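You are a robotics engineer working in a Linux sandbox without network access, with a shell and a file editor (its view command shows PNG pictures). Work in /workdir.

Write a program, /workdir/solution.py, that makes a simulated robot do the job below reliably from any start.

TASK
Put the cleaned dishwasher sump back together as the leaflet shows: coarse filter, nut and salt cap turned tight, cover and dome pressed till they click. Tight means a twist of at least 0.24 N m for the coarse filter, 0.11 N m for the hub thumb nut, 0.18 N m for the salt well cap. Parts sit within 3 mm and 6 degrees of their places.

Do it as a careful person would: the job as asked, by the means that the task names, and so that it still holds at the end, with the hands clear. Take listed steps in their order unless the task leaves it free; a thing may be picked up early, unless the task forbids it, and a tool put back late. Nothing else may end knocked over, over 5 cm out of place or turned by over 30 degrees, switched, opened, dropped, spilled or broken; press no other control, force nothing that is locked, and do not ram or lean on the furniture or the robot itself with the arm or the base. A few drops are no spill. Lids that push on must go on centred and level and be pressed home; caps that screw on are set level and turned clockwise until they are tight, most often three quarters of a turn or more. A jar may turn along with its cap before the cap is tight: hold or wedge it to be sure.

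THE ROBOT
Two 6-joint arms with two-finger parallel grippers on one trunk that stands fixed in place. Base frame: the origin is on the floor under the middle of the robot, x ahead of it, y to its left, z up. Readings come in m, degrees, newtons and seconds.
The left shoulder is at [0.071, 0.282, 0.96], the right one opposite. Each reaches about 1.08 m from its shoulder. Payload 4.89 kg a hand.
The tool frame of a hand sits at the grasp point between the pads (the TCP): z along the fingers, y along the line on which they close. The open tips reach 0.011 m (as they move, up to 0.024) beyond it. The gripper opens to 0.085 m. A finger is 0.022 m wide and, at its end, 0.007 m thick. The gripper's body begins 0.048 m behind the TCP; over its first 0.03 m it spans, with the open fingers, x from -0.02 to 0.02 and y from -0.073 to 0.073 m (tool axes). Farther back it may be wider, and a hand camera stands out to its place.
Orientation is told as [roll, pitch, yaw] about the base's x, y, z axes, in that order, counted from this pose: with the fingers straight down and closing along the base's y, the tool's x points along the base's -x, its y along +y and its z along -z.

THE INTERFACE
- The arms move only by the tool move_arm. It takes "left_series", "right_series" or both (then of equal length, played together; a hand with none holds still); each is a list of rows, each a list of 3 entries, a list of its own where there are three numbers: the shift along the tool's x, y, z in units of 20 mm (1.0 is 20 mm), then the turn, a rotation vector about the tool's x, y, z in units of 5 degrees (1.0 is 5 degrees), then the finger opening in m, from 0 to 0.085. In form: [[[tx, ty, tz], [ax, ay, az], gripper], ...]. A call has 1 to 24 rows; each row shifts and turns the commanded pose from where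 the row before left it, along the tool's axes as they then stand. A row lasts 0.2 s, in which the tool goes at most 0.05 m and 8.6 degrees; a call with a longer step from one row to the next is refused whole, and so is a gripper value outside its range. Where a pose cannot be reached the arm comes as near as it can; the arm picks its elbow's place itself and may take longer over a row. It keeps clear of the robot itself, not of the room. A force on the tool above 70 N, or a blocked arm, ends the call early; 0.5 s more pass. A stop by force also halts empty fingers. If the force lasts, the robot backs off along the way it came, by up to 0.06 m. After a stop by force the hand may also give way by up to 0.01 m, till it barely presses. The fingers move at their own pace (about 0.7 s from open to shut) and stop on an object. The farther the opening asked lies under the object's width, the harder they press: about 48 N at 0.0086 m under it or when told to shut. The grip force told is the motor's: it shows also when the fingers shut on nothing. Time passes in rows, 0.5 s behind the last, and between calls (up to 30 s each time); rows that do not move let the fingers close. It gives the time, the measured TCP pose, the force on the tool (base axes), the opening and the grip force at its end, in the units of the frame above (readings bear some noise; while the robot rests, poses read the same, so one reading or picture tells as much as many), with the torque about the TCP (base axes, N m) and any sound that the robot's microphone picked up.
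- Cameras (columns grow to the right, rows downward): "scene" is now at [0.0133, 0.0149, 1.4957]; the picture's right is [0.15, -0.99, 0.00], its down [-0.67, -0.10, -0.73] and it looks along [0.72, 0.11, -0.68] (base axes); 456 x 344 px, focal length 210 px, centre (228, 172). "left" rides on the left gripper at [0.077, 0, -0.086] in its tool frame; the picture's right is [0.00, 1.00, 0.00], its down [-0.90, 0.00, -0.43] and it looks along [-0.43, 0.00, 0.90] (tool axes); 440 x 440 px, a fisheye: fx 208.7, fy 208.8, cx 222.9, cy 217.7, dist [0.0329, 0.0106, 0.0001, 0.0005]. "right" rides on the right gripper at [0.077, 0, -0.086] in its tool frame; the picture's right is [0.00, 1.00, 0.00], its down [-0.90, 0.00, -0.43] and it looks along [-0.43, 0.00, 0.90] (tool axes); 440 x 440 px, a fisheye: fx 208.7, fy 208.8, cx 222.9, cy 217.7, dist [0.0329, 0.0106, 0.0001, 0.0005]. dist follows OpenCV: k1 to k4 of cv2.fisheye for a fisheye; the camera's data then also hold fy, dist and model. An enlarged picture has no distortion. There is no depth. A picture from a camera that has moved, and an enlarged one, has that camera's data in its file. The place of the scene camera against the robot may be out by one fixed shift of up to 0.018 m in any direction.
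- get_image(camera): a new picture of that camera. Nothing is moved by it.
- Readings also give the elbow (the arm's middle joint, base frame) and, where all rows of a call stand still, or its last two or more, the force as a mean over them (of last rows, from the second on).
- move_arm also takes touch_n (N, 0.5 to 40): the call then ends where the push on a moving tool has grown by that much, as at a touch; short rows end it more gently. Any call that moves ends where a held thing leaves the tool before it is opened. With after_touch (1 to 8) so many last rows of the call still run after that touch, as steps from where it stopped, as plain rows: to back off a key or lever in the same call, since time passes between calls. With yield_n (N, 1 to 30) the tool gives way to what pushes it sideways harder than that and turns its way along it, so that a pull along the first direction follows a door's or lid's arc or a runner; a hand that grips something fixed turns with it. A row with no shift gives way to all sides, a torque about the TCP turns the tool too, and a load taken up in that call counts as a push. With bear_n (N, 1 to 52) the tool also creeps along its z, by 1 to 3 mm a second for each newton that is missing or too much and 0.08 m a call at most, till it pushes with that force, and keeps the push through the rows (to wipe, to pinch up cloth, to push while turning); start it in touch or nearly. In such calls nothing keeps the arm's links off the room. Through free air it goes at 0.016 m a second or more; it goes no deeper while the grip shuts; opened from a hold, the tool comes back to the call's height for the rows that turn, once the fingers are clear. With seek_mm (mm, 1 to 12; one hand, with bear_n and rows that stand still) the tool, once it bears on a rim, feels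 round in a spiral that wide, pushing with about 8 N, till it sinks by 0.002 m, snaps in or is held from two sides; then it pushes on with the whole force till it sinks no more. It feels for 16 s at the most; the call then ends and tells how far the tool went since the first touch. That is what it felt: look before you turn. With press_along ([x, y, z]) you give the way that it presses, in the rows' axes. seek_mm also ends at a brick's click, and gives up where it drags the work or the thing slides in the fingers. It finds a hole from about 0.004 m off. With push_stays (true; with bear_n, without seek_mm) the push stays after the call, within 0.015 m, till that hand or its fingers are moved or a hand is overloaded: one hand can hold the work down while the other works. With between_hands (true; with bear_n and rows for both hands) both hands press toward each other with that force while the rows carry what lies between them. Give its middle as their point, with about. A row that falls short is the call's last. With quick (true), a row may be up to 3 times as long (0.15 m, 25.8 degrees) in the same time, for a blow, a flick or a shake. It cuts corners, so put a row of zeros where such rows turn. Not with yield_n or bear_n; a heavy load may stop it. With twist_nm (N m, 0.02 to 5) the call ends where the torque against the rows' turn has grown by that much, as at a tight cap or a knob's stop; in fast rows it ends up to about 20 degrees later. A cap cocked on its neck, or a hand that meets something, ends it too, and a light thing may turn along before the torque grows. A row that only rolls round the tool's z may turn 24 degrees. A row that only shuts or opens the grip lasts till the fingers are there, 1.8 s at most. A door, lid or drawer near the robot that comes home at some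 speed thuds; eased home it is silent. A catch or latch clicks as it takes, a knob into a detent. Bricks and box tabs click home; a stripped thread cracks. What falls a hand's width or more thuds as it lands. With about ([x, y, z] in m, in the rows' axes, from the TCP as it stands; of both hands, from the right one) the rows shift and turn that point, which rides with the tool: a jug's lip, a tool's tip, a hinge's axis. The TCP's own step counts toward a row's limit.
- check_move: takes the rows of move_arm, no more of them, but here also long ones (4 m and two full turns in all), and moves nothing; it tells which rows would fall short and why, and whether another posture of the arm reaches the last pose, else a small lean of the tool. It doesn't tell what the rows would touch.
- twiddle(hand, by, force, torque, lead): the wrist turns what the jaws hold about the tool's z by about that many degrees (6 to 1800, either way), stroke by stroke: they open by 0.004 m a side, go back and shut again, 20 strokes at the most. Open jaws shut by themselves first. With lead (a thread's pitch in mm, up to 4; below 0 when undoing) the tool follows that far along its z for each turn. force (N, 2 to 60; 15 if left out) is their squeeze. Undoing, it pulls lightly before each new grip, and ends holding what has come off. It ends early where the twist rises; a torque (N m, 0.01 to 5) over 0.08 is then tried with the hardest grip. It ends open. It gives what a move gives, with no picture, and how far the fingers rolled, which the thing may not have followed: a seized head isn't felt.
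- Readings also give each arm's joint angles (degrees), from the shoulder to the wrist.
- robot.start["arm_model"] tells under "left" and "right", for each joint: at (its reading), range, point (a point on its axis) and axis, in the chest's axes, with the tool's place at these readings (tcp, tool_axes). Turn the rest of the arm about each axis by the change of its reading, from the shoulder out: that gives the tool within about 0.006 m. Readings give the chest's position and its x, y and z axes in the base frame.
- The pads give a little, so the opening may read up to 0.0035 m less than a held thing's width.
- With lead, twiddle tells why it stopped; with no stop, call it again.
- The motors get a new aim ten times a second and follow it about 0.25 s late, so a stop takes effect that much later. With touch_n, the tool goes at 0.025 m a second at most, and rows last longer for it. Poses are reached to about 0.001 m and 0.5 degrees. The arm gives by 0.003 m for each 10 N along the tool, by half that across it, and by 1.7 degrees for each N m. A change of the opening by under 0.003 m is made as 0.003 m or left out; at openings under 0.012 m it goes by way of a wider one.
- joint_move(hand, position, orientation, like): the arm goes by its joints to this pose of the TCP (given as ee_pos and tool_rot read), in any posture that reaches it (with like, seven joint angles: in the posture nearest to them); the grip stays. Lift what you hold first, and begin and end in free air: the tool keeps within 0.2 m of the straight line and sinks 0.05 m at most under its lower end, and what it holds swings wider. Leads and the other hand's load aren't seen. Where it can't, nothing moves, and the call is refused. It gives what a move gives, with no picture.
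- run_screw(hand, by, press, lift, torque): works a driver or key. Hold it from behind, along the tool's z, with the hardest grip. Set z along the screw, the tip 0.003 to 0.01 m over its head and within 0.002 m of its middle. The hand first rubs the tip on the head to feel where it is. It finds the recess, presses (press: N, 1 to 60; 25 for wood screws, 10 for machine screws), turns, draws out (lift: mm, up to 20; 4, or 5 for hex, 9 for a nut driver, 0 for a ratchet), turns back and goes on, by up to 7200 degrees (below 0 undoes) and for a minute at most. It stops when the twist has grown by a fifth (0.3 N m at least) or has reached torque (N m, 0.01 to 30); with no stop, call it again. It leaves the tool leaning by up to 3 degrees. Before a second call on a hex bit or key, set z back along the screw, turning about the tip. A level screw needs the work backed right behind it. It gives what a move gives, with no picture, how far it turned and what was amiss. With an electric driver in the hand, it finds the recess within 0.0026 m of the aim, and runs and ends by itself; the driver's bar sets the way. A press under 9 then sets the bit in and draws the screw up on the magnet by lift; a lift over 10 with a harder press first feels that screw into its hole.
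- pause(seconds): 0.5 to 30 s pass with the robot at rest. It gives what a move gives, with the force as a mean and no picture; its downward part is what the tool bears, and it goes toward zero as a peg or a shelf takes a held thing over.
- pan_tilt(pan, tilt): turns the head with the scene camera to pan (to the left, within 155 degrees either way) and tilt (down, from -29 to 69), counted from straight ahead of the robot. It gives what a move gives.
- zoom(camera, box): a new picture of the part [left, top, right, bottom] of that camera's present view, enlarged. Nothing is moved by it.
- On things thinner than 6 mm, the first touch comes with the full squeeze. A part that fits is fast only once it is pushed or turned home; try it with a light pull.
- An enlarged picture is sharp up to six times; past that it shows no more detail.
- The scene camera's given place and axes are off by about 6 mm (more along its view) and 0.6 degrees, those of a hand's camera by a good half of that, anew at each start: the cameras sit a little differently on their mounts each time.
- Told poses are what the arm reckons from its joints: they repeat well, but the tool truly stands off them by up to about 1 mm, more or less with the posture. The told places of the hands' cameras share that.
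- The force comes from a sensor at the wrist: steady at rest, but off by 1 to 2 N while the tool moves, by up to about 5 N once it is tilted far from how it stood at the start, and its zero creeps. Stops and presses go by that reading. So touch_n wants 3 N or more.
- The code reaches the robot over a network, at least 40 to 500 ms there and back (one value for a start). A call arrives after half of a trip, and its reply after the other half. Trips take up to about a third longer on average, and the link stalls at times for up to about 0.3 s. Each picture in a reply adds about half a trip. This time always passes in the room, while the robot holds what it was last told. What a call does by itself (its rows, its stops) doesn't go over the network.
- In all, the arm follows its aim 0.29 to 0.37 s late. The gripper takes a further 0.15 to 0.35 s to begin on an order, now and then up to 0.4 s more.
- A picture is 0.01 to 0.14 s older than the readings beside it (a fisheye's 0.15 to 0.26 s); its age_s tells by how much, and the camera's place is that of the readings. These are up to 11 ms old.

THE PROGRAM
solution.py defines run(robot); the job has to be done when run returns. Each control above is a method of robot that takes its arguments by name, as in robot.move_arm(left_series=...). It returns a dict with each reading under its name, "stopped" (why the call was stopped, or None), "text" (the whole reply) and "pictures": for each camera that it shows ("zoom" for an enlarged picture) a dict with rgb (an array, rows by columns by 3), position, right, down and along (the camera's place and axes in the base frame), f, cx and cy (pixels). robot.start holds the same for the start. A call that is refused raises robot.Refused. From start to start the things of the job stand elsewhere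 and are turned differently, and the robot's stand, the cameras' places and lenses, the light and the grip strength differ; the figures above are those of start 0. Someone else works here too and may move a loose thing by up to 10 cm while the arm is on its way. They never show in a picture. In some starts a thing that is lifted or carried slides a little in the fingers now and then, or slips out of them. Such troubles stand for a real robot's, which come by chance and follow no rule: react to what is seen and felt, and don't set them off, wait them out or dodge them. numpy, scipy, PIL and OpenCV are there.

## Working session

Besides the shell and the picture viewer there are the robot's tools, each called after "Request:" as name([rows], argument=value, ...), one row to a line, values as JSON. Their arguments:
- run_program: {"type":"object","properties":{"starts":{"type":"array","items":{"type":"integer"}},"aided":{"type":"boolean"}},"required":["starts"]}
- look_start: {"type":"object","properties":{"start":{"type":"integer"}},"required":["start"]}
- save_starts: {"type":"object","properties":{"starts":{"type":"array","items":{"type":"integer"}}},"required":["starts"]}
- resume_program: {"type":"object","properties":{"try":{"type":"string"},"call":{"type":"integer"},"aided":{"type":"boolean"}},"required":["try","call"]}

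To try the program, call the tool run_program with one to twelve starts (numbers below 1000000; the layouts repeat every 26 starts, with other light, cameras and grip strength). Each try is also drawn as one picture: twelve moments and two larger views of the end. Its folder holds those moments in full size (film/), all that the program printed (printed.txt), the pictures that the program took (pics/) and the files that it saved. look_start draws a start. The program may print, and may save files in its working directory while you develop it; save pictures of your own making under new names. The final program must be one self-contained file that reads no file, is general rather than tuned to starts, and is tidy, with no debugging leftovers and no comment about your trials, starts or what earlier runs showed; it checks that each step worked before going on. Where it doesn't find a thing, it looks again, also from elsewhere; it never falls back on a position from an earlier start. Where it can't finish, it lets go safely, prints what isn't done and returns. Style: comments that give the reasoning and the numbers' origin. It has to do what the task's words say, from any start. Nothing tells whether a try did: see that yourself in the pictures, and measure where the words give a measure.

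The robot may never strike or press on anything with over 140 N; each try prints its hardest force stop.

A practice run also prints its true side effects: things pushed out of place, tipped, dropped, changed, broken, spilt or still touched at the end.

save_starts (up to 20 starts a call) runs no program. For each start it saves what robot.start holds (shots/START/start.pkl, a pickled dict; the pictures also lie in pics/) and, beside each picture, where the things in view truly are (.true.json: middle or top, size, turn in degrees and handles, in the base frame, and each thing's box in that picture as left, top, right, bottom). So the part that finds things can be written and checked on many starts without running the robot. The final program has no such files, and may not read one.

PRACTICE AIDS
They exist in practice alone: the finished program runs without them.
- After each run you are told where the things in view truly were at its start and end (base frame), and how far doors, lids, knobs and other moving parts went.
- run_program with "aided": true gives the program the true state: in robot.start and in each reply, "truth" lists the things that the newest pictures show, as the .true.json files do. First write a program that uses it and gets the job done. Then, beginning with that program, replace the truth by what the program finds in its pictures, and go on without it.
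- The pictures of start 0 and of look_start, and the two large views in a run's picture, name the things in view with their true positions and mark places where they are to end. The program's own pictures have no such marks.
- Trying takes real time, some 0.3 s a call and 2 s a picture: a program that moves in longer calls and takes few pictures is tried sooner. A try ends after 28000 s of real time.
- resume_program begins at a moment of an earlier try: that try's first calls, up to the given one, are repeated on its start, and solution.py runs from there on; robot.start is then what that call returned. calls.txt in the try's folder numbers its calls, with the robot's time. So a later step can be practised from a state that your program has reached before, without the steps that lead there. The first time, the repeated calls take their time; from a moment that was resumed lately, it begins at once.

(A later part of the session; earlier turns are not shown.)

```bash
cd /workdir; cat src/a_geometry.py src/b_models.py
```

```text
"""Puts the dishwasher sump back together in the leaflet's order.

Every thing has a small model (tubes and boxes, measured from enlarged
pictures). The models are found in the hand cameras' pictures by their edges
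and colours, and they also serve to keep hands and arms off the room. For each
part the program looks, plans a grasp that works both where the part lies and
at its seat (setting it down in between if there is none), looks at the part in
the fingers and at the pan, feels the part home, and looks at the result.

Poses are 4 x 4 matrices in the base frame, in metres; most helpers also take
whole arrays of them. Models are written in millimetres, angles in degrees.
"""
import itertools
import math
from contextlib import suppress
from dataclasses import dataclass

import cv2
import numpy as np
from scipy.spatial.transform import Rotation

MM = 1e-3
UP = np.array([0.0, 0.0, 1.0])
RANDOM = np.random.default_rng(0)


class Trouble(Exception):
    """A step did not work out; whoever catches this looks again or gives up."""


# ------------------------------------------------------------------ geometry

def frame(rotation=np.eye(3), position=np.zeros(3)):
    rotation, position = np.asarray(rotation), np.asarray(position)
    pose = np.zeros(np.broadcast_shapes(rotation.shape[:-2], position.shape[:-1]) + (4, 4))
    pose[..., :3, :3], pose[..., :3, 3], pose[..., 3, 3] = rotation, position, 1
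    return pose


def shift(x=0.0, y=0.0, z=0.0):
    return frame(position=np.stack(np.broadcast_arrays(x, y, z), -1))


def turn(axis, degrees):
    """A turn about the x, y or z axis."""
    angle = np.radians(degrees)
    i, j = {"x": (1, 2), "y": (2, 0), "z": (0, 1)}[axis]
    pose = np.tile(np.eye(4), np.shape(angle) + (1, 1))
    pose[..., i, i] = pose[..., j, j] = np.cos(angle)
    pose[..., j, i], pose[..., i, j] = np.sin(angle), -np.sin(angle)
    return pose


def inverse(pose):
    back = np.swapaxes(pose[..., :3, :3], -1, -2)
    return frame(back, -(back @ pose[..., :3, 3:])[..., 0])


def apply(pose, points):
    return points @ np.swapaxes(pose[..., :3, :3], -1, -2) + pose[..., None, :3, 3]


def nudged(pose, step):
    """The pose shifted by step[:3] and turned about its origin by step[3:] (radians, base axes)."""
    step = np.asarray(step, float)
    turned = Rotation.from_rotvec(step[..., 3:].reshape(-1, 3)).as_matrix().reshape(step.shape[:-1] + (3, 3))
    return frame(turned @ pose[..., :3, :3], pose[..., :3, 3] + step[..., :3])


def offset(start, end):
    """The step that nudges start onto end."""
    return np.r_[end[:3, 3] - start[:3, 3], Rotation.from_matrix(end[:3, :3] @ start[:3, :3].T).as_rotvec()]


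def raised(pose, height):
    return shift(z=height) @ pose


def unit(vector):
    return vector / (np.linalg.norm(vector, axis=-1, keepdims=True) + 1e-12)


def angle_between(a, b):
    return np.degrees(np.arccos(np.clip(np.sum(unit(a) * unit(b), -1), -1, 1)))


def tilt(pose):
    return angle_between(pose[..., :3, 2], UP)


def heading(pose):
    return math.degrees(math.atan2(pose[1, 0] - pose[0, 1], pose[0, 0] + pose[1, 1]))


def wrap(degrees):
    return (degrees + 180) % 360 - 180


def combine(*pose_sets):
    """Every product of one pose from each set, as one flat array."""
    poses = np.eye(4)[None]
    for others in pose_sets:
        poses = (poses[:, None] @ np.reshape(others, (1, -1, 4, 4))).reshape(-1, 4, 4)
    return poses


def grid(half_x, half_y, step):
    """Level shifts that cover a rectangle round the origin."""
    x, y = (np.arange(-round(half / step), round(half / step) + 1) * step for half in (half_x, half_y))
    return shift(*np.meshgrid(x, y)).reshape(-1, 4, 4)


# -------------------------------------------------------------------- shapes

class Shape:
    """Upright tubes and boxes, added or cut away in turn, with the edges that pictures show of them.

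    An edge's weight says how surely it shows. Top edges always do; upright
    faces mirror the board at a grazing view, so their edges count for less.
    """

    def __init__(self, spacing=2.5):
        self.spacing = spacing      # mm between edge points
        self.solids = []            # (is cut away, is a box, numbers in metres)
        self.walls = []             # round walls, whose outline depends on the view
        self.edges = np.zeros((0, 4, 3))  # point, tangent and the normals of the two faces
        self.weights = np.zeros(0)
        self.low, self.high = np.full(3, np.inf), np.full(3, -np.inf)

    def _edge(self, weight, points, *directions):
        if weight:
            self.edges = np.r_[self.edges, np.stack(np.broadcast_arrays(points * MM, *directions), 1)]
            self.weights = np.r_[self.weights, np.full(len(points), weight)]

    def _solid(self, cut, is_box, numbers, low, high):
        self.solids.append((cut, is_box, np.array(numbers, float) * MM))
        if not cut:
            self.low = np.minimum(self.low, np.array(low) * MM)
            self.high = np.maximum(self.high, np.array(high) * MM)

    def circle(self, radius, z, weight, at=(0, 0), outward=1, upward=1):
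        angles = np.linspace(0, 2 * np.pi, max(12, round(2 * np.pi * radius / self.spacing)), endpoint=False)
        out = np.stack([np.cos(angles), np.sin(angles), 0 * angles], 1)
        self._edge(weight, out * radius + [*at, z], np.cross(UP, out), outward * out, upward * UP)
        return self

    def line(self, start, end, weight, normal, other=UP):
        along = np.subtract(end, start)
        count = max(2, round(np.linalg.norm(along) / self.spacing))
        self._edge(weight, start + np.outer((np.arange(count) + 0.5) / count, along), unit(along), normal, other)
        return self

    def tube(self, radius, z0, z1, bore=0, at=(0, 0), top=1.0, side=0.5, foot=0.5, bevel=0):
        self._solid(False, False, [*at, bore, radius, z0, z1],
                    [at[0] - radius, at[1] - radius, z0], [at[0] + radius, at[1] + radius, z1])
        if side:
            self.walls.append((np.array([*at, radius, z0, z1 - 1.5 * bevel]) * MM, side))
        self.circle(radius - bevel, z1, top, at).circle(radius, z0, foot, at, upward=-1)
        if bevel:
            self.circle(radius, z1 - 1.5 * bevel, top, at)
        if bore:
            self.circle(bore, z1, top, at, outward=-1).circle(bore, z0, foot, at, outward=-1, upward=-1)
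        return self

    def hole(self, radius, z0, z1, at=(0, 0), top=1.0, foot=0.5):
        self._solid(True, False, [*at, 0, radius, z0, z1 + 1], None, None)
        return self.circle(radius, z1, top, at, outward=-1).circle(radius, z0, foot, at, outward=-1, upward=-1)

    def box(self, x0, x1, y0, y1, z0, z1, top=0.0, side=0.0, foot=0.0, cut=False):
        self._solid(cut, True, [x0, y0, z0, x1, y1, z1 + 50 * cut], [x0, y0, z0], [x1, y1, z1])
        corners = [(x0, y0), (x1, y0), (x1, y1), (x0, y1)]
        normals = np.array([[0, -1, 0], [1, 0, 0], [0, 1, 0], [-1, 0, 0]]) * (-1 if cut else 1)
        for i in range(4):
            a, b = corners[i], corners[(i + 1) % 4]
            self.line((*a, z1), (*b, z1), top, normals[i])
            self.line((*a, z0), (*b, z0), foot, normals[i], -UP)
            self.line((*a, z0), (*a, z1), side, normals[i], normals[i - 1])
        return self

    @property
    def middle(self):
        return (self.low + self.high) / 2

    @property
    def radius(self):
        return np.linalg.norm(self.high - self.low) / 2

    def distance(self, points):
        """Signed distance from the surface, in the shape's own frame."""
        result = np.full(points.shape[:-1], np.inf)
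        for cut, is_box, n in self.solids:
            if is_box:
                a, b, c = (np.maximum(n[i] - points[..., i], points[..., i] - n[i + 3]) for i in range(3))
            else:
                r = np.hypot(points[..., 0] - n[0], points[..., 1] - n[1])
                a, b = r - n[3], n[2] - r if n[2] else r - n[3] - 1
                c = np.maximum(n[4] - points[..., 2], points[..., 2] - n[5])
            outside = np.sqrt(np.maximum(a, 0) ** 2 + np.maximum(b, 0) ** 2 + np.maximum(c, 0) ** 2)
            d = outside + np.minimum(np.maximum(np.maximum(a, b), c), 0)
            result = np.maximum(result, -d) if cut else np.minimum(result, d)
        return result

    def outline(self, eyes, every=1):
        """Edge points, tangents and weights as seen from each eye; what faces away weighs nothing."""
        edges = self.edges[::every]
        facing = (eyes @ edges[:, 2].T > np.sum(edges[:, 0] * edges[:, 2], 1)) \
            | (eyes @ edges[:, 3].T > np.sum(edges[:, 0] * edges[:, 3], 1))
        points = [np.broadcast_to(edges[:, 0], (len(eyes), len(edges), 3))]
        tangents, weights = [edges[:, 1]], [facing * self.weights[::every]]
        for (x, y, radius, z0, z1), weight in self.walls:
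            count = max(1, round((z1 - z0) / MM / self.spacing / every))
            dx, dy = eyes[:, :1] - x, eyes[:, 1:2] - y
            away = np.hypot(dx, dy)
            for sign in (1, -1):
                angle = np.arctan2(dy, dx) + sign * np.arccos(np.minimum(radius / (away + 1e-9), 1))
                z = z0 + (z1 - z0) * (np.arange(count) + 0.5) / count
                points.append(np.stack(np.broadcast_arrays(x + radius * np.cos(angle),
                                                           y + radius * np.sin(angle), z), -1))
                tangents.append(np.tile(UP, (count, 1)))
                # Seen nearly from above, a wall shrinks to nothing in the picture.
                weights.append(np.tile(weight * np.clip((away - radius) / np.linalg.norm(eyes, axis=1)[:, None],
                                                        0, 1), count))
        return np.concatenate(points, 1), np.concatenate(tangents), np.concatenate(weights, 1)


class Thing:
    """A shape with its pose (None while unknown) and the points at which its colour shows."""

    def __init__(self, name, shape, pose=None, colour=None, core=None):
        self.name, self.shape, self.pose, self.colour, self.core = name, shape, pose, colour, core

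    def centre(self, pose=None):
        return apply(self.pose if pose is None else pose, self.shape.middle[None])[..., 0, :]

    def distance(self, points, reach):
        """Distance of points in the base frame; those clearly beyond reach just get infinity."""
        own = apply(inverse(self.pose), points)
        near = np.max(np.maximum(self.shape.low - own, own - self.shape.high), -1) < reach
        result = np.full(near.shape, np.inf)
        if near.any():
            result[near] = self.shape.distance(own[near])
        return result


def ring_of_points(radius, z, count=8):
    return apply(turn("z", np.arange(count) * 360 / count), np.array([[radius, 0, z]]) * MM)[:, 0]


# -------------------------------------------------------------------- models
# All sizes come from fitting these shapes to enlarged pictures taken from
# several sides; they are good to about 0.2 mm. A model's origin is under its
# middle, on the face that it stands on.

DECK = 60.0
PUMP, FILTER, SALT = (-85.2, -47.1), (-18.1, -47.1), (95.1, -50.2)
HUB, FLOAT, FEED = (-0.1, 45.0), (100.1, 60.1), (-126.3, 86.1)


def make_pan():
    shape = Shape(spacing=4)
    shape.box(-148.7, 148.7, -108.6, 108.6, 0, 65.5, top=0.7)
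    shape.box(-146.2, 146.2, -106.1, 106.1, DECK, 65.5, top=0.7, foot=0.3, cut=True)
    shape.box(-125.1, 24.9, -92.2, -2.0, 35.5, DECK, top=1.0, foot=0.3, cut=True)
    shape.tube(15.6, 35.5, 39.8, at=PUMP, side=0, foot=0).hole(13.4, 26, 39.8, at=PUMP)
    shape.hole(26.5, 8, 35.5, at=FILTER)
    shape.tube(23.2, DECK, 80.1, bore=19.1, at=SALT, side=0, foot=0)
    shape.tube(13.8, DECK, 90.1, at=HUB, foot=0).tube(7.9, 90.1, 127.3, at=HUB, bevel=1.4)
    shape.tube(18.4, DECK, 63.9, bore=16.5, at=FLOAT, side=0, foot=0).tube(3.9, DECK, 83.1, at=FLOAT, foot=0)
    shape.tube(14.0, DECK, 78, at=FEED, side=0, foot=0).hole(11.0, DECK - 3, 78, at=FEED, foot=0)
    shape.box(-100, 100, 108, 134, 0, 45)   # somewhere here the drain stub stands out
    return Thing("sump pan", shape, colour="grey", core=apply(grid(0.12, 0.08, 0.08), np.array([[0, 0, 0.05]]))[:, 0])


def make_holder():
    """The wooden ring on the board in which the feed pipe may stand."""
    return Thing("holder", Shape(spacing=2).tube(14, 0, 13, bore=11), colour="wood",
                 core=np.r_[ring_of_points(12.5, 13), ring_of_points(3, 0, 4)])


def make_board():
    shape = Shape(spacing=15).box(-205, 205, -400, 400, -9, 0, top=1.0)
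    core = np.array([[x, y, 0] for x in (-185, 0, 185) for y in (-380, -250, 250, 380)]) * MM
    return Thing("board", shape, colour="wood", core=core)


@dataclass
class Grip:
    """Where a part may be held: two opposite faces, or a round wall, between heights z0 and z1 (mm)."""
    width: float
    z0: float
    z1: float
    at: tuple = (0, 0)
    spins: tuple = (0,)     # directions of the fingers that differ despite the part's symmetry


class Part(Thing):
    """A loose part, with its seat in the pan's frame and the way it is fastened there."""

    def __init__(self, name, colour, shape, core, grips, seat, entry, symmetry=24, lying=90,
                 reversible=False, short=0, click=False, twist=0, soft=False):
        super().__init__(name, shape, colour=colour, core=core)
        self.grips = grips
        self.seat = shift(*np.array(seat) * MM)
        self.entry = entry * MM         # how far above its seat it first meets something
        self.spins = turn("z", np.arange(symmetry) * 360 / symmetry)
        self.round = symmetry > 2
        self.lying = lying              # its tilt when it lies on its side
        self.reversible = reversible    # the same either way up
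        self.short = short * MM         # it is let go this far above its seat: on its thread, its catch or for the fingers
        self.click, self.twist, self.soft = click, twist, soft
        self.fast = not (click or twist)
        self.seated = False
        self.last_seen = None           # where to look first while its pose is unknown

    def lose(self):
        if self.pose is not None:
            self.pose, self.last_seen = None, self.centre()


def make_parts():
    """The parts in the order of the leaflet's steps."""
    def lid(radius, height):
        shape = Shape().tube(radius, 0, height, top=0.6, bevel=1)
        return shape.circle(radius - 2.5, 0, 1.0, outward=0, upward=-1)   # its hollow shows from below only

    valve = Shape(spacing=1.7).tube(9.6, 0, 2.5, top=0, side=0).tube(11.4, 2.5, 6.8, top=0.7, side=1, foot=0.2)
    valve.tube(5.3, 6.8, 21.2, side=1, foot=0.2)

    sieve = Shape(spacing=4).box(-79, 79, -49, 49, 6, 10, top=1.0).box(-73, 73, -43, 43, 0, 6)
    sieve.hole(27.2, -1, 10, at=(32, 0), foot=0).box(-25.2, -14.6, -15.4, 15.4, 10, 24.2, top=0.7, side=0.5)

    fine = Shape().tube(24.9, 0, 5, bore=22.3, top=0).tube(24.5, 5, 54.3, bore=23, top=0, side=0.3, foot=0)
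    fine.tube(25.5, 54.3, 66.3, bore=23)

    # The grip fin may stand at any angle, so it is a plain drum without edges.
    coarse = Shape().tube(20.1, 0, 5.9, side=1, foot=1).tube(19.4, 5.9, 49.7, top=0, foot=0, side=1)
    coarse.tube(26, 49.7, 57.7, side=1, foot=1).tube(19, 57.7, 69.7, top=0, side=0, foot=0)

    spray = Shape(spacing=3).tube(20, 0, 15, bore=9, side=0, foot=0.2)
    for end in (1, -1):
        for x0, x1, half in ((15, 55, 14), (55, 113, 12.5)):
            spray.box(*sorted((end * x0, end * x1)), -half, half, 0, 11)
        for side in (1, -1):
            spray.line((end * 24, side * 13.9, 10.9), (end * 100, side * 10.4, 10.9), 0.6, (0, side, 0))
        spray.line((end * 112.6, -5, 10.9), (end * 112.6, 5, 10.9), 0.6, (end, 0, 0))

    def along_x(xs, y, z):
        return np.array([[x, side * y, z] for x in xs for side in (1, -1)]) * MM

    return [
        Part("check valve", "red", valve, np.r_[ring_of_points(8, 4), ring_of_points(2, 17, 4)], [Grip(11.2, 9, 21)],
             (*PUMP, 26), entry=14, lying=108, short=3),
        Part("pump cover", "white", lid(19.6, 15.5), np.r_[ring_of_points(15, 14), ring_of_points(4, 14, 4)],
             [Grip(39.2, 3, 14.5)], (*PUMP, 36.3), entry=10, short=2, click=True),
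        Part("sump sieve", "steel", sieve, along_x((-70, -45, -5, 70), 40, 9),
             [Grip(10.6, 11, 24, (-20, 0), (90, 270)), Grip(30.8, 11, 24, (-20, 0), (0, 180))],
             (FILTER[0] - 32, FILTER[1], DECK - 6), entry=6, symmetry=1, lying=None),
        Part("fine filter", "white", fine, ring_of_points(24.2, 65, 12), [Grip(51, 52, 66)],
             (*FILTER, 8), entry=56),
        Part("coarse filter", "dark", coarse, np.r_[ring_of_points(21, 54), ring_of_points(12, 3, 4)],
             [Grip(52.4, 49.7, 57.7)], (*FILTER, 24.2), entry=50, lying=83, twist=0.24, short=4.5),
        Part("feed pipe", "grey", Shape().tube(8.9, 0, 19, top=0).tube(12, 19, 70.2, side=1).hole(6.1, 20, 70.2, foot=0),
             np.r_[ring_of_points(9, 69), ring_of_points(4, 50, 4)], [Grip(24, 52, 70)],
             (*FEED, DECK), entry=18),
        # The seal is soft, so it is taken by its wall; the inner finger stays above the neck.
        Part("salt seal", "dark", Shape().tube(28.9, 0, 8, bore=25.1), ring_of_points(27, 6, 12),
             [Grip(6.4, 0, 8, (0, 25.8), (0, 180))], (*SALT, DECK), entry=20, reversible=True, short=18, soft=True),
        Part("float", "orange", Shape().tube(15, 0, 15.7, bore=5.9), ring_of_points(11, 14), [Grip(30, 4, 15.7)],
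             (*FLOAT, DECK), entry=23, reversible=True),
        Part("salt well cap", "green", lid(29, 19), ring_of_points(20, 17), [Grip(57.6, 3, 18)],
             (*SALT, 68), entry=12, twist=0.18, short=6.5),
        Part("float dome", "white", lid(22.3, 29.3), np.r_[ring_of_points(18, 27), ring_of_points(4, 27, 4)],
             [Grip(44.6, 13, 27.5)], (*FLOAT, DECK), entry=23, short=3, click=True),
        Part("bearing ring", "yellow", Shape(spacing=2).tube(16, 0, 8.1, bore=9.6), ring_of_points(13, 7),
             [Grip(32, 0, 8.1)], (*HUB, 90.1), entry=37, reversible=True),
        Part("spray arm", "steel", spray, along_x((-95, -60, -15, 15, 60, 95), 5, 10),
             [Grip(40, 2, 15, spins=(0, 12, 24, 156, 168))], (*HUB, 98.2), entry=29, symmetry=2, lying=None),
        Part("hub thumb nut", "blue", lid(16, 18), ring_of_points(10, 16), [Grip(31.5, 3, 17)],
             (*HUB, 114), entry=14, twist=0.11, short=6.5),
    ]


TABLE_TOP = 0.74    # first guess for the search; the pan's fit then gives the board's true height
BOARD_TOP = TABLE_TOP + 9 * MM


def make_room(board):
    """The furniture round the board, measured against the middle of the board's top."""
    def block(name, *limits):
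        return Thing(name, Shape().box(*limits), board)

    return [block("table", -225, 500, -900, 650, -700, -9), block("leaflet", 245, 450, -300, 350, -9, 260),
            block("wall", -2000, 1000, 870, 1000, -800, 2000)]


def make_screen():
    """The wall screen over the left elbow. Its origin is the lower front corner of its white face.

    The left forearm tends to hide its lower edge, so it is measured by its slanted front edge alone.
    """
    shape = Shape(spacing=6).box(-17, 917, -33, -3, -19, 620).box(-17, 917, -55, -15, -32, 620)
    shape.line((0, 0, 30), (0, 0, 300), 1.0, (0, 1, 0))
    return Thing("screen", shape, colour="white", core=np.array([[9, 0, z] for z in range(60, 300, 30)]) * MM)


# Where to look for it, seen from the board: it leans 20 degrees toward the robot.
SCREEN_NEAR = shift(-0.561, 0.398, 0.628) @ turn("z", 156) @ turn("x", -20)
```

```bash
cd /workdir; cat src/c_vision.py src/d_body.py
```

```text
# -------------------------------------------------------------------- vision

# Colours as (log R/G, log B/G), with the camera's cast taken out.
HUES = {"red": (0.85, -0.05), "orange": (0.55, -0.45), "yellow": (0.18, -0.8),
        "green": (-0.5, -0.2), "blue": (-0.35, 0.4)}
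WOOD = np.array([0.11, -0.19])
DIRECTIONS = 8      # edge directions that the search tells apart


def camera_pose(picture):
    return frame(np.stack([picture[key] for key in ("right", "down", "along")], 1), picture["position"])


def disc(radius):
    return cv2.getStructuringElement(cv2.MORPH_ELLIPSE, (2 * radius + 1,) * 2)


def nearest_radius(pixels):
    """Maps are kept for a few radii only."""
    return min((1, 2, 3, 5, 8, 12, 18), key=lambda radius: abs(math.log(radius / pixels)))


class View:
    """An enlarged picture of a hand camera: a plain pinhole picture without distortion."""

    def __init__(self, picture, arm):
        self.arm, self.tool, self.gap = arm, arm.pose, arm.gap
        self.told = arm.bias @ camera_pose(picture)
        self.focal = np.array([picture["f"], picture.get("fy", picture["f"])])
        self.middle = np.array([picture["cx"], picture["cy"]]) - 0.5
        self.rgb = picture["rgb"]
        self._cache = {}

    def _kept(self, key, make):
        if key not in self._cache:
            self._cache[key] = make()
        return self._cache[key]

    @property
    def camera(self):
        return self.told @ self.arm.mount

    @property
    def image(self):
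        """Logarithms make an edge as strong in the shade as in the light."""
        return self._kept("image", lambda: cv2.GaussianBlur(np.log(self.rgb.astype(np.float32) + 15), (0, 0), 0.8))

    def pixels(self, local):
        return local[..., :2] / np.maximum(local[..., 2:], 0.01) * self.focal + self.middle

    def project(self, points):
        return self.pixels(apply(inverse(self.camera), points))

    def scale(self, point):
        """Pixels per metre at that point."""
        return self.focal[0] / max(apply(inverse(self.camera), point[None])[0, 2], 0.05)

    def lookup(self, uv):
        """Rows and columns of the pixels, and whether they lie in the picture and beside the fingers."""
        def unhidden():
            mask = np.zeros(self.rgb.shape[:2], np.uint8)
            mask[4:-4, 4:-4] = 1
            for corners in finger_boxes(self.gap):
                hull = cv2.convexHull(self.project(apply(self.tool, corners)).round().astype(np.int32))
                cv2.fillConvexPoly(mask, hull, 0)
            return mask.astype(bool)

        mask = self._kept("mask", unhidden)
        column, row = (np.clip(uv[..., i] + 0.5, 0, mask.shape[1 - i] - 1).astype(np.int32) for i in (0, 1))
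        return row, column, mask[row, column]

    @property
    def grain(self):
        """The usual gradient on plain surfaces, which an edge has to stand out from."""
        def measure():
            return float(np.percentile(np.linalg.norm(np.diff(self.image[::3], axis=1), axis=2), 40)) / math.sqrt(3)
        return self._kept("grain", measure)

    def edge_map(self, reach):
        """Per pixel and direction: how clearly such an edge runs within reach (pixels).

        What answers in every direction, like mesh or print, is taken off.
        """
        def make():
            image = cv2.GaussianBlur(self.image, (0, 0), 0.7)
            gx, gy = cv2.Sobel(image, -1, 1, 0) / 8, cv2.Sobel(image, -1, 0, 1) / 8
            xx, yy, xy = (gx * gx).mean(2), (gy * gy).mean(2), (gx * gy).mean(2)
            energy = np.hypot(xx - yy, 2 * xy)
            strength = energy / (energy + (2 * self.grain + 0.008) ** 2)
            normal = 0.5 * np.arctan2(2 * xy, xx - yy)
            layers = [strength * np.sin(normal - i * np.pi / DIRECTIONS) ** 8 for i in range(DIRECTIONS)]
            layers = np.stack([cv2.GaussianBlur(cv2.dilate(layer, disc(radius)), (0, 0), 0.5 * radius + 0.5)
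                               for layer in layers], -1)
            return np.clip((layers - 0.6 * np.roll(layers, DIRECTIONS // 2, -1)) * 255, 0, 255).astype(np.uint8)

        radius = nearest_radius(reach)
        return self._kept(("edges", radius), make)

    def colour_map(self, colour, reach=0):
        """Per pixel: how well that colour shows within reach (pixels), from 0 to 255."""
        def make():
            image = cv2.GaussianBlur(self.image, (0, 0), 1.0)
            chroma = image[..., [0, 2]] - image[..., 1:2] - self.arm.cast
            light = image.mean(2) - np.median(image[::4, ::4].mean(2))
            if colour in HUES:
                hue = np.array(HUES[colour])
                off_hue = angle_between(chroma, hue)
                match = ramp(np.linalg.norm(chroma, axis=2) / np.linalg.norm(hue), 0.35, 0.55) * ramp(off_hue, 24, 14)
            elif colour == "wood":
                match = ramp(np.linalg.norm(chroma - WOOD, axis=2), 0.16, 0.08)
            else:
                match = ramp(chroma[..., 0] - chroma[..., 1], 0.22, 0.12) * ramp(np.linalg.norm(chroma, axis=2), 0.3, 0.2)
                if colour == "dark":
                    match *= ramp(light, 0.1, -0.3)
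                elif colour == "white":
                    match *= ramp(light, -0.4, -0.1)
            return (match * 255).astype(np.uint8)

        plain, radius = self._kept(colour, make), reach and nearest_radius(reach)
        return self._kept((colour, radius), lambda: cv2.dilate(plain, disc(radius)))

    def forget(self):
        self._cache = {}


def ramp(value, zero_at, one_at):
    return np.clip((value - zero_at) / (one_at - zero_at), 0, 1)


def share(matches, weights, directions):
    """The weight of the matches, less by as much as they favour one direction (radians) in the picture.

    A true outline matches all round; a chance one only lies along some straight edges.
    """
    hits = (matches * weights).sum(-1)
    mean = hits / (weights.sum(-1) + 1e-9)
    return hits - np.abs(((matches - mean[..., None]) * weights * np.exp(2j * directions)).sum(-1))


def colour_score(thing, poses, views, reach=0):
    """How much of the thing would lie within reach (m) of its colour. Points inside it fall on it from any side."""
    hits, seen = np.zeros(len(poses)), np.zeros(len(poses))
    for view in views:
        row, column, ok = view.lookup(view.pixels(apply(inverse(view.camera) @ poses, thing.core)))
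        if ok.any():
            pixels = reach * view.scale(poses[ok.any(1), :3, 3].mean(0))
            hits += (view.colour_map(thing.colour, pixels)[row, column] * ok).sum(1) / 255
        seen += ok.sum(1)
    return hits / np.maximum(seen, 0.3 * len(thing.core))


def edge_score(thing, poses, views, reach):
    """How much of the thing's outline would lie within reach (m) of fitting edges."""
    shape = thing.shape
    every = max(1, len(shape.edges) // 110)
    hits, seen = np.zeros(len(poses)), np.zeros(len(poses))
    whole = np.full(len(poses), 1e-6)
    for view in views:
        relative = inverse(view.camera) @ poses
        centre = thing.centre(relative)
        margin = shape.radius * view.focal[0] / np.maximum(centre[:, 2:], 0.05)
        uv = view.pixels(centre)
        inside = np.flatnonzero(np.all((uv > -margin) & (uv < np.array(view.rgb.shape[1::-1]) + margin), 1))
        if len(inside) == 0:
            continue
        edges = view.edge_map(reach * view.focal[0] / np.median(centre[inside, 2]).clip(0.05))
        for chunk in np.array_split(inside, len(inside) // 3000 + 1):
            pose = relative[chunk]
            points, tangents, weights = shape.outline(inverse(pose)[:, :3, 3], every)
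            local, along = apply(pose, points), tangents @ np.swapaxes(pose[:, :3, :3], 1, 2)
            flat = along[..., :2] * local[..., 2:] - local[..., :2] * along[..., 2:]
            direction = np.arctan2(flat[..., 1], flat[..., 0]).astype(np.float32)
            row, column, ok = view.lookup(view.pixels(local))
            layer = np.round(direction * DIRECTIONS / np.pi).astype(int) % DIRECTIONS
            hits[chunk] += share(edges[row, column, layer] / 255, weights * ok, direction)
            seen[chunk] += (weights * ok).sum(1)
            whole[chunk] = np.maximum(whole[chunk], weights.sum(1))
    return hits / np.maximum(seen, 0.5 * whole)


def overlap(thing, poses, others):
    """How deep the thing would reach into the others."""
    points = np.r_[thing.shape.edges[::len(thing.shape.edges) // 24 + 1, 0], thing.core, [thing.shape.middle]]
    depth = np.zeros(len(poses))
    for other in others:
        near = np.linalg.norm(thing.centre(poses) - other.centre(), axis=1) < thing.shape.radius + other.shape.radius
        depth[near] = np.maximum(depth[near], -other.distance(apply(poses[near], points), 0.0).min(1))
    return depth


def search(thing, poses, views, step, keep=3, lean=1.0, lift=1.0, others=()):
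    """The best few distinct poses from a grid with that step, each narrowed down by random tries.

    lean and lift say how freely tilt and height may change on the way. None reaches into the other things.
    """
    def score(candidates, reach):
        return edge_score(thing, candidates, views, reach) * (0.3 + colour_score(thing, candidates, views, reach / 2))

    colours = colour_score(thing, poses, views, 0.3 * step)
    poses = poses[colours >= 0.5 * colours.max()]
    poses = poses[overlap(thing, poses, others) < step + 2 * MM]
    if len(poses) == 0:
        return []
    scores, best = score(poses, 0.6 * step), []
    probes = apply(poses, thing.shape.middle + np.array([[0, 0, 0], [0, 0, 0.03], [0.03, 0, 0]]))
    probes = probes[:, :2] if getattr(thing, "round", False) else probes
    while len(best) < keep and scores.max() > 0:
        i = scores.argmax()
        best.append(poses[i])
        scores[np.linalg.norm(probes - probes[i], axis=2).max(1) < 2.5 * step] = 0
    if not best:
        return []
    middle = shift(*thing.shape.middle)
    best = np.array(best) @ middle
    spread = np.array([1, 1, 0.6 * lift, lean, lean, 1]) / np.r_[1, 1, 1, [thing.shape.radius] * 3]
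    for size in 0.5 * step * np.array([1, 0.8, 0.6, 0.45, 0.3, 0.2]):
        steps = RANDOM.normal(size=(len(best), 150, 6)) * spread * size
        steps[:, 0] = 0
        tries = nudged(best[:, None], steps)
        scores = score((tries @ inverse(middle)).reshape(-1, 4, 4), max(size, 0.4 * MM)).reshape(len(best), -1)
        best = tries[np.arange(len(best)), scores.argmax(1)]
    return list(best[np.argsort(-scores.max(1))] @ inverse(middle))


def hidden(points, eye, things):
    """Which points have some thing between them and the eye."""
    rays, result = unit(eye - points), np.zeros(len(points), bool)
    for thing in things:
        back, shape = inverse(thing.pose), thing.shape
        start, way = apply(back, points), rays @ back[:3, :3].T + 1e-9
        ends = np.stack([(shape.low - start) / way, (shape.high - start) / way])
        first, last = np.maximum(ends.min(0).max(1), 0.6 * MM), np.minimum(ends.max(0).min(1), 0.15)
        through = np.flatnonzero((last > first) & ~result)
        if len(through):
            depth = first[through, None] + (last - first)[through, None] * np.linspace(0, 1, 40) ** 1.5
            samples = start[through, None] + way[through, None] * depth[..., None]
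            result[through] = shape.distance(samples).min(1) < -0.3 * MM
    return result


def edge_peaks(view, uv, normals, reach):
    """Along each normal: where the picture's edges lie (pixels from uv) and how far they stand out."""
    steps = np.arange(-reach - 1, reach + 1.01, 0.5)
    sideways = normals[:, ::-1] * [-1, 1]
    profile = 0
    for side in (-2, 0, 2):
        spots = (uv[:, None] + steps[:, None] * normals[:, None] + side * sideways[:, None]).astype(np.float32)
        profile = profile + cv2.remap(view.image, spots[..., 0], spots[..., 1], cv2.INTER_LINEAR,
                                      borderMode=cv2.BORDER_REPLICATE) / 3
    slope = np.linalg.norm(profile[:, 2:] - profile[:, :-2], axis=2) / math.sqrt(3)
    before, here, after = slope[:, :-2], slope[:, 1:-1], slope[:, 2:]
    peak = (here >= after) & (here > before)
    between = 0.25 * (after - before) / np.maximum(2 * here - before - after, 1e-9)
    return steps[2:-2] + between * peak, np.clip(here - 1.5 * view.grain, 0, 0.05) * peak


@dataclass
class Fit:
    pose: np.ndarray
    quality: float              # the share of the visible outline that lies on edges, less for a wrong colour
    information: np.ndarray     # what the pictures alone say of the pose: the inverse of its covariance


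def uncertainty(level, height, lean, spin, axes=np.eye(3)):
    """The information matrix for these spreads (mm and degrees) along and about the given axes."""
    both = np.kron(np.eye(2), axes)
    spreads = np.r_[np.array([level, level, height]) * MM, np.radians([lean, lean, spin])]
    return both @ np.diag(spreads ** -2.0) @ both.T


def fit(thing, pose, views, prior, around=None, others=(), widths=(1.2, 0.9, 0.7, 0.5, 0.4, 0.3, 0.3, 0.3)):
    """Draws the model's outline onto the nearest edges, in ever narrower bands (mm).

    prior is the information that holds the pose near `around` (or where it starts).
    """
    around = pose if around is None else around
    shape, visible = thing.shape, {}
    for width in widths:
        information, pull, matched, total = np.zeros((6, 6)), np.zeros(6), 0.0, 1e-6
        for view in views:
            eye = view.camera[:3, 3]
            points, tangents, weights = shape.outline(apply(inverse(pose), eye[None]))
            points, tangents, weights = apply(pose, points[0]), tangents @ pose[:3, :3].T, weights[0]
            uv = view.project(points)
            if view not in visible:
                ok = (weights > 0) & view.lookup(uv)[2]
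                ok[ok] = ~hidden(points[ok], eye, [Thing("", shape, pose), *others])
                visible[view] = ok
            ok = visible[view]
            if ok.sum() < 8:
                continue
            points, uv, weights = points[ok], uv[ok], weights[ok]
            normals = unit(view.project(points + 1e-4 * tangents[ok]) - uv)[:, ::-1] * [-1, 1]
            band = max(0.7, width * MM * view.scale(thing.centre(pose)))
            places, strengths = edge_peaks(view, uv, normals, math.ceil(3 * band))
            strengths = strengths * np.exp(-0.5 * (places / band) ** 2)
            found = strengths.sum(1)
            misses = (strengths * places).sum(1) / (found + 1e-9)
            matches = found / (found + 0.008)
            trust = weights * matches
            matched += share(matches, weights, np.arctan2(normals[:, 1], normals[:, 0]))
            total += weights.sum()
            slopes = np.stack([((view.project(points + 1e-5 * axis) - uv) * normals).sum(1) / 1e-5
                               for axis in np.eye(3)], 1)
            slopes = np.c_[slopes, np.cross(points - pose[:3, 3], slopes)]
            # Neighbouring points share their errors: about every fifth counts as a new measurement.
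            information += slopes.T @ (slopes * trust[:, None]) / band ** 2 / 5
            pull += slopes.T @ (trust * misses) / band ** 2 / 5
        pose = nudged(pose, np.linalg.solve(information + prior, 1.3 * pull + prior @ offset(pose, around)))
    colour = colour_score(thing, pose[None], views)[0] if thing.colour else 1
    return Fit(pose, matched / max(total, 0.2 * shape.weights.sum()) * float(ramp(colour, -0.2, 0.6)), information)


def best_fit(thing, poses, views, prior, **options):
    fits = [fit(thing, pose, views, prior, **options) for pose in poses]
    return max(fits, key=lambda f: f.quality, default=Fit(None, 0.0, None))


# ------------------------------------------------------------ arms and hands
# Link lengths, offsets and joint ranges are those of robot.start["arm_model"];
# the gripper's outline was measured in pictures from the other hand.

FINGERS_DOWN = np.diag([-1.0, 1.0, -1.0, 1.0])
UPPER_ARM, FOREARM, WRIST_SIDE, WRIST_AHEAD, WRIST_TO_TCP = 0.425, 0.392, 0.134, 0.1, 0.242
# The elbow keeps a bend of 10 degrees, and each joint a few degrees of its range in hand.
JOINT_LOW = np.array([-168, -94, 10, -63, -167, -171])
JOINT_HIGH = np.array([168, 110, 160, 270, 167, 171])


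def tip_reach(gap):
    """How far the fingertips stand beyond the TCP: they swing on links 57.5 mm long."""
    return math.sqrt(0.0575 ** 2 - (gap / 2 - 0.0055) ** 2) - 0.033


def finger_boxes(gap):
    """Corners (tool frame) of boxes that cover the fingers with a little to spare."""
    inner, tip = gap / 2 / MM, tip_reach(gap) / MM
    boxes = [((-12, 12), (inner - 0.7, inner + 9), (tip - 39, tip + 1)),
             ((-10, 10), (inner + 7, inner + 15), (tip - 45, tip - 5)),
             ((-21, 21), (inner - 1, inner + 35), (tip - 60, tip - 37)),
             ((-21, 21), (0, 78), (-70, -44))]
    return [np.array(list(itertools.product(*box))) * [1, side, 1] * MM for box in boxes for side in (1, -1)]


def hand_spheres(gap, play=0.0):
    """Spheres (x, y, z, radius) that cover the hand while each finger opens by `play` more."""
    inner, tip = gap / 2 / MM, tip_reach(gap) / MM
    pad, back = inner + 7.5 + play / MM, inner + 14 + play / MM
    finger = [(x, y, tip, 0.7) for x in np.linspace(-11, 11, 7) for y in (inner + 0.7, (inner + pad) / 2, pad)]
    finger += [(x, y, tip - up, 0.7) for x in (-11, 0, 11) for y in (inner + 0.7, pad) for up in (6, 13, 21, 30)]
    finger += [(x, back, tip - up, 0.7) for x in (-8, 0, 8) for up in (6, 14, 24, 34)]
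    finger += [(x, inner + 13, tip - 48, 13) for x in (-8, 8)] + [(x, back + 10, tip - 51, 10) for x in (-5, 5)]
    finger += [(0, (back + 70) / 2, -50, 15), (0, 60, -66, 16), (0, 58, -82, 18), (0, 24, -70, 26)]
    body = [(0, 0, -70, 26), (0, 0, -120, 44), (0, 0, -155, 44), (0, 0, -190, 44),
            (81, 0, -98, 24), (-43, 0, -94, 22), (-43, 0, -110, 22)]
    return np.r_[finger, np.array(finger) * [1, -1, 1, 1], body] * MM


class Linkage:
    """Forward and inverse kinematics of one arm; joints are six angles in degrees."""

    def __init__(self, side):
        self.sign = 1 if side == "left" else -1
        self.shoulder = np.array([0.06, 0.42 * self.sign, 0.96])

    def frames(self, joints):
        """Frames at the shoulder, the elbow, the forearm's end, the wrist and the TCP."""
        s, q = self.sign, np.moveaxis(joints, -1, 0)
        shoulder = shift(*self.shoulder) @ turn("z", -s * q[0]) @ turn("y", q[1])
        elbow = shoulder @ shift(z=UPPER_ARM) @ turn("y", q[2])
        end = elbow @ shift(z=FOREARM) @ turn("y", -q[3])
        wrist = end @ shift(WRIST_AHEAD, -s * WRIST_SIDE) @ turn("x", s * (q[4] - 90))
        return shoulder, elbow, end, wrist, wrist @ turn("z", s * q[5]) @ FINGERS_DOWN @ shift(z=WRIST_TO_TCP)

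    def tool(self, joints):
        return self.frames(joints)[-1]

    def posture(self, joints):
        """Whether the arm reaches back over its shoulder, and whether its wrist is flipped."""
        wrist = self.frames(joints)[3][:3, 3] - self.shoulder
        return bool(wrist @ turn("z", -self.sign * joints[0])[:3, 0] < 0), bool(joints[4] < 0)

    def solve(self, tools, posture):
        """Joint angles for the tool poses in that posture, and which of them are within range."""
        s, (backward, flipped) = self.sign, posture
        wrist = tools[..., :3, 3] - WRIST_TO_TCP * tools[..., :3, 2] - self.shoulder
        away = np.hypot(wrist[..., 0], wrist[..., 1])
        aside = s * np.degrees(np.arcsin(np.minimum(WRIST_SIDE / away, 1)))
        azimuth = np.degrees(np.arctan2(wrist[..., 1], wrist[..., 0])) + (180 - aside if backward else aside)
        m = turn("z", -azimuth) @ tools @ FINGERS_DOWN
        pitch = np.degrees(np.arctan2(m[..., 0, 2], m[..., 2, 2])) + 180 * flipped
        swing = np.degrees(np.arcsin(np.clip(-m[..., 1, 2], -1, 1)))
        roll = np.degrees(np.arctan2(m[..., 1, 0], m[..., 1, 1])) + 180 * flipped
        ahead = np.sqrt(np.maximum(away ** 2 - WRIST_SIDE ** 2, 0)) * (-1 if backward else 1) \
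            - WRIST_AHEAD * np.cos(np.radians(pitch))
        above = wrist[..., 2] + WRIST_AHEAD * np.sin(np.radians(pitch))
        bend = np.arccos(np.clip((ahead ** 2 + above ** 2 - UPPER_ARM ** 2 - FOREARM ** 2)
                                 / (2 * UPPER_ARM * FOREARM), -1, 1))
        lift = np.degrees(np.arctan2(ahead, above)
                          - np.arctan2(FOREARM * np.sin(bend), UPPER_ARM + FOREARM * np.cos(bend)))
        joints = np.stack([wrap(-s * azimuth), lift, np.degrees(bend), wrap(lift + np.degrees(bend) - pitch - 105) + 105,
                           wrap(90 + s * (180 - swing if flipped else swing)), wrap(s * roll)], -1)
        # Near a straight wrist, or with the wrist over the shoulder, small steps need wild joint motion.
        regular = (np.abs(swing) < 70) & (away > WRIST_SIDE + 0.04)
        return joints, regular & np.all((joints > JOINT_LOW) & (joints < JOINT_HIGH), -1)

    def spheres(self, joints):
        """Centres and radii of spheres that cover the arm from its upper arm to its wrist."""
        shoulder, elbow, end, wrist, _ = self.frames(joints)
        inward = -self.sign
        links = [(shoulder, [(0, 0.135 * inward, z, 0.056) for z in (0.15, 0.25, 0.35)]),
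                 (elbow, [(0, y * inward, 0, 0.06) for y in (-0.003, 0.07, 0.15)]
                  + [(0, -0.003 * inward, z, r) for z, r in zip(np.arange(1, 12) * 0.032, (0.058, 0.055, 0.05, *[0.044] * 8))]),
                 (end, [(0, y * inward, 0, 0.05) for y in (-0.01, 0.06, 0.134)] + [(-0.03, 0.134 * inward, 0, 0.05)]),
                 (wrist, [(0, 0, 0.02, 0.05), (0, 0, -0.03, 0.05)])]
        centres = np.concatenate([apply(link, np.array(rows)[:, :3]) for link, rows in links], -2)
        return centres, np.array([row[3] for _, rows in links for row in rows])
```

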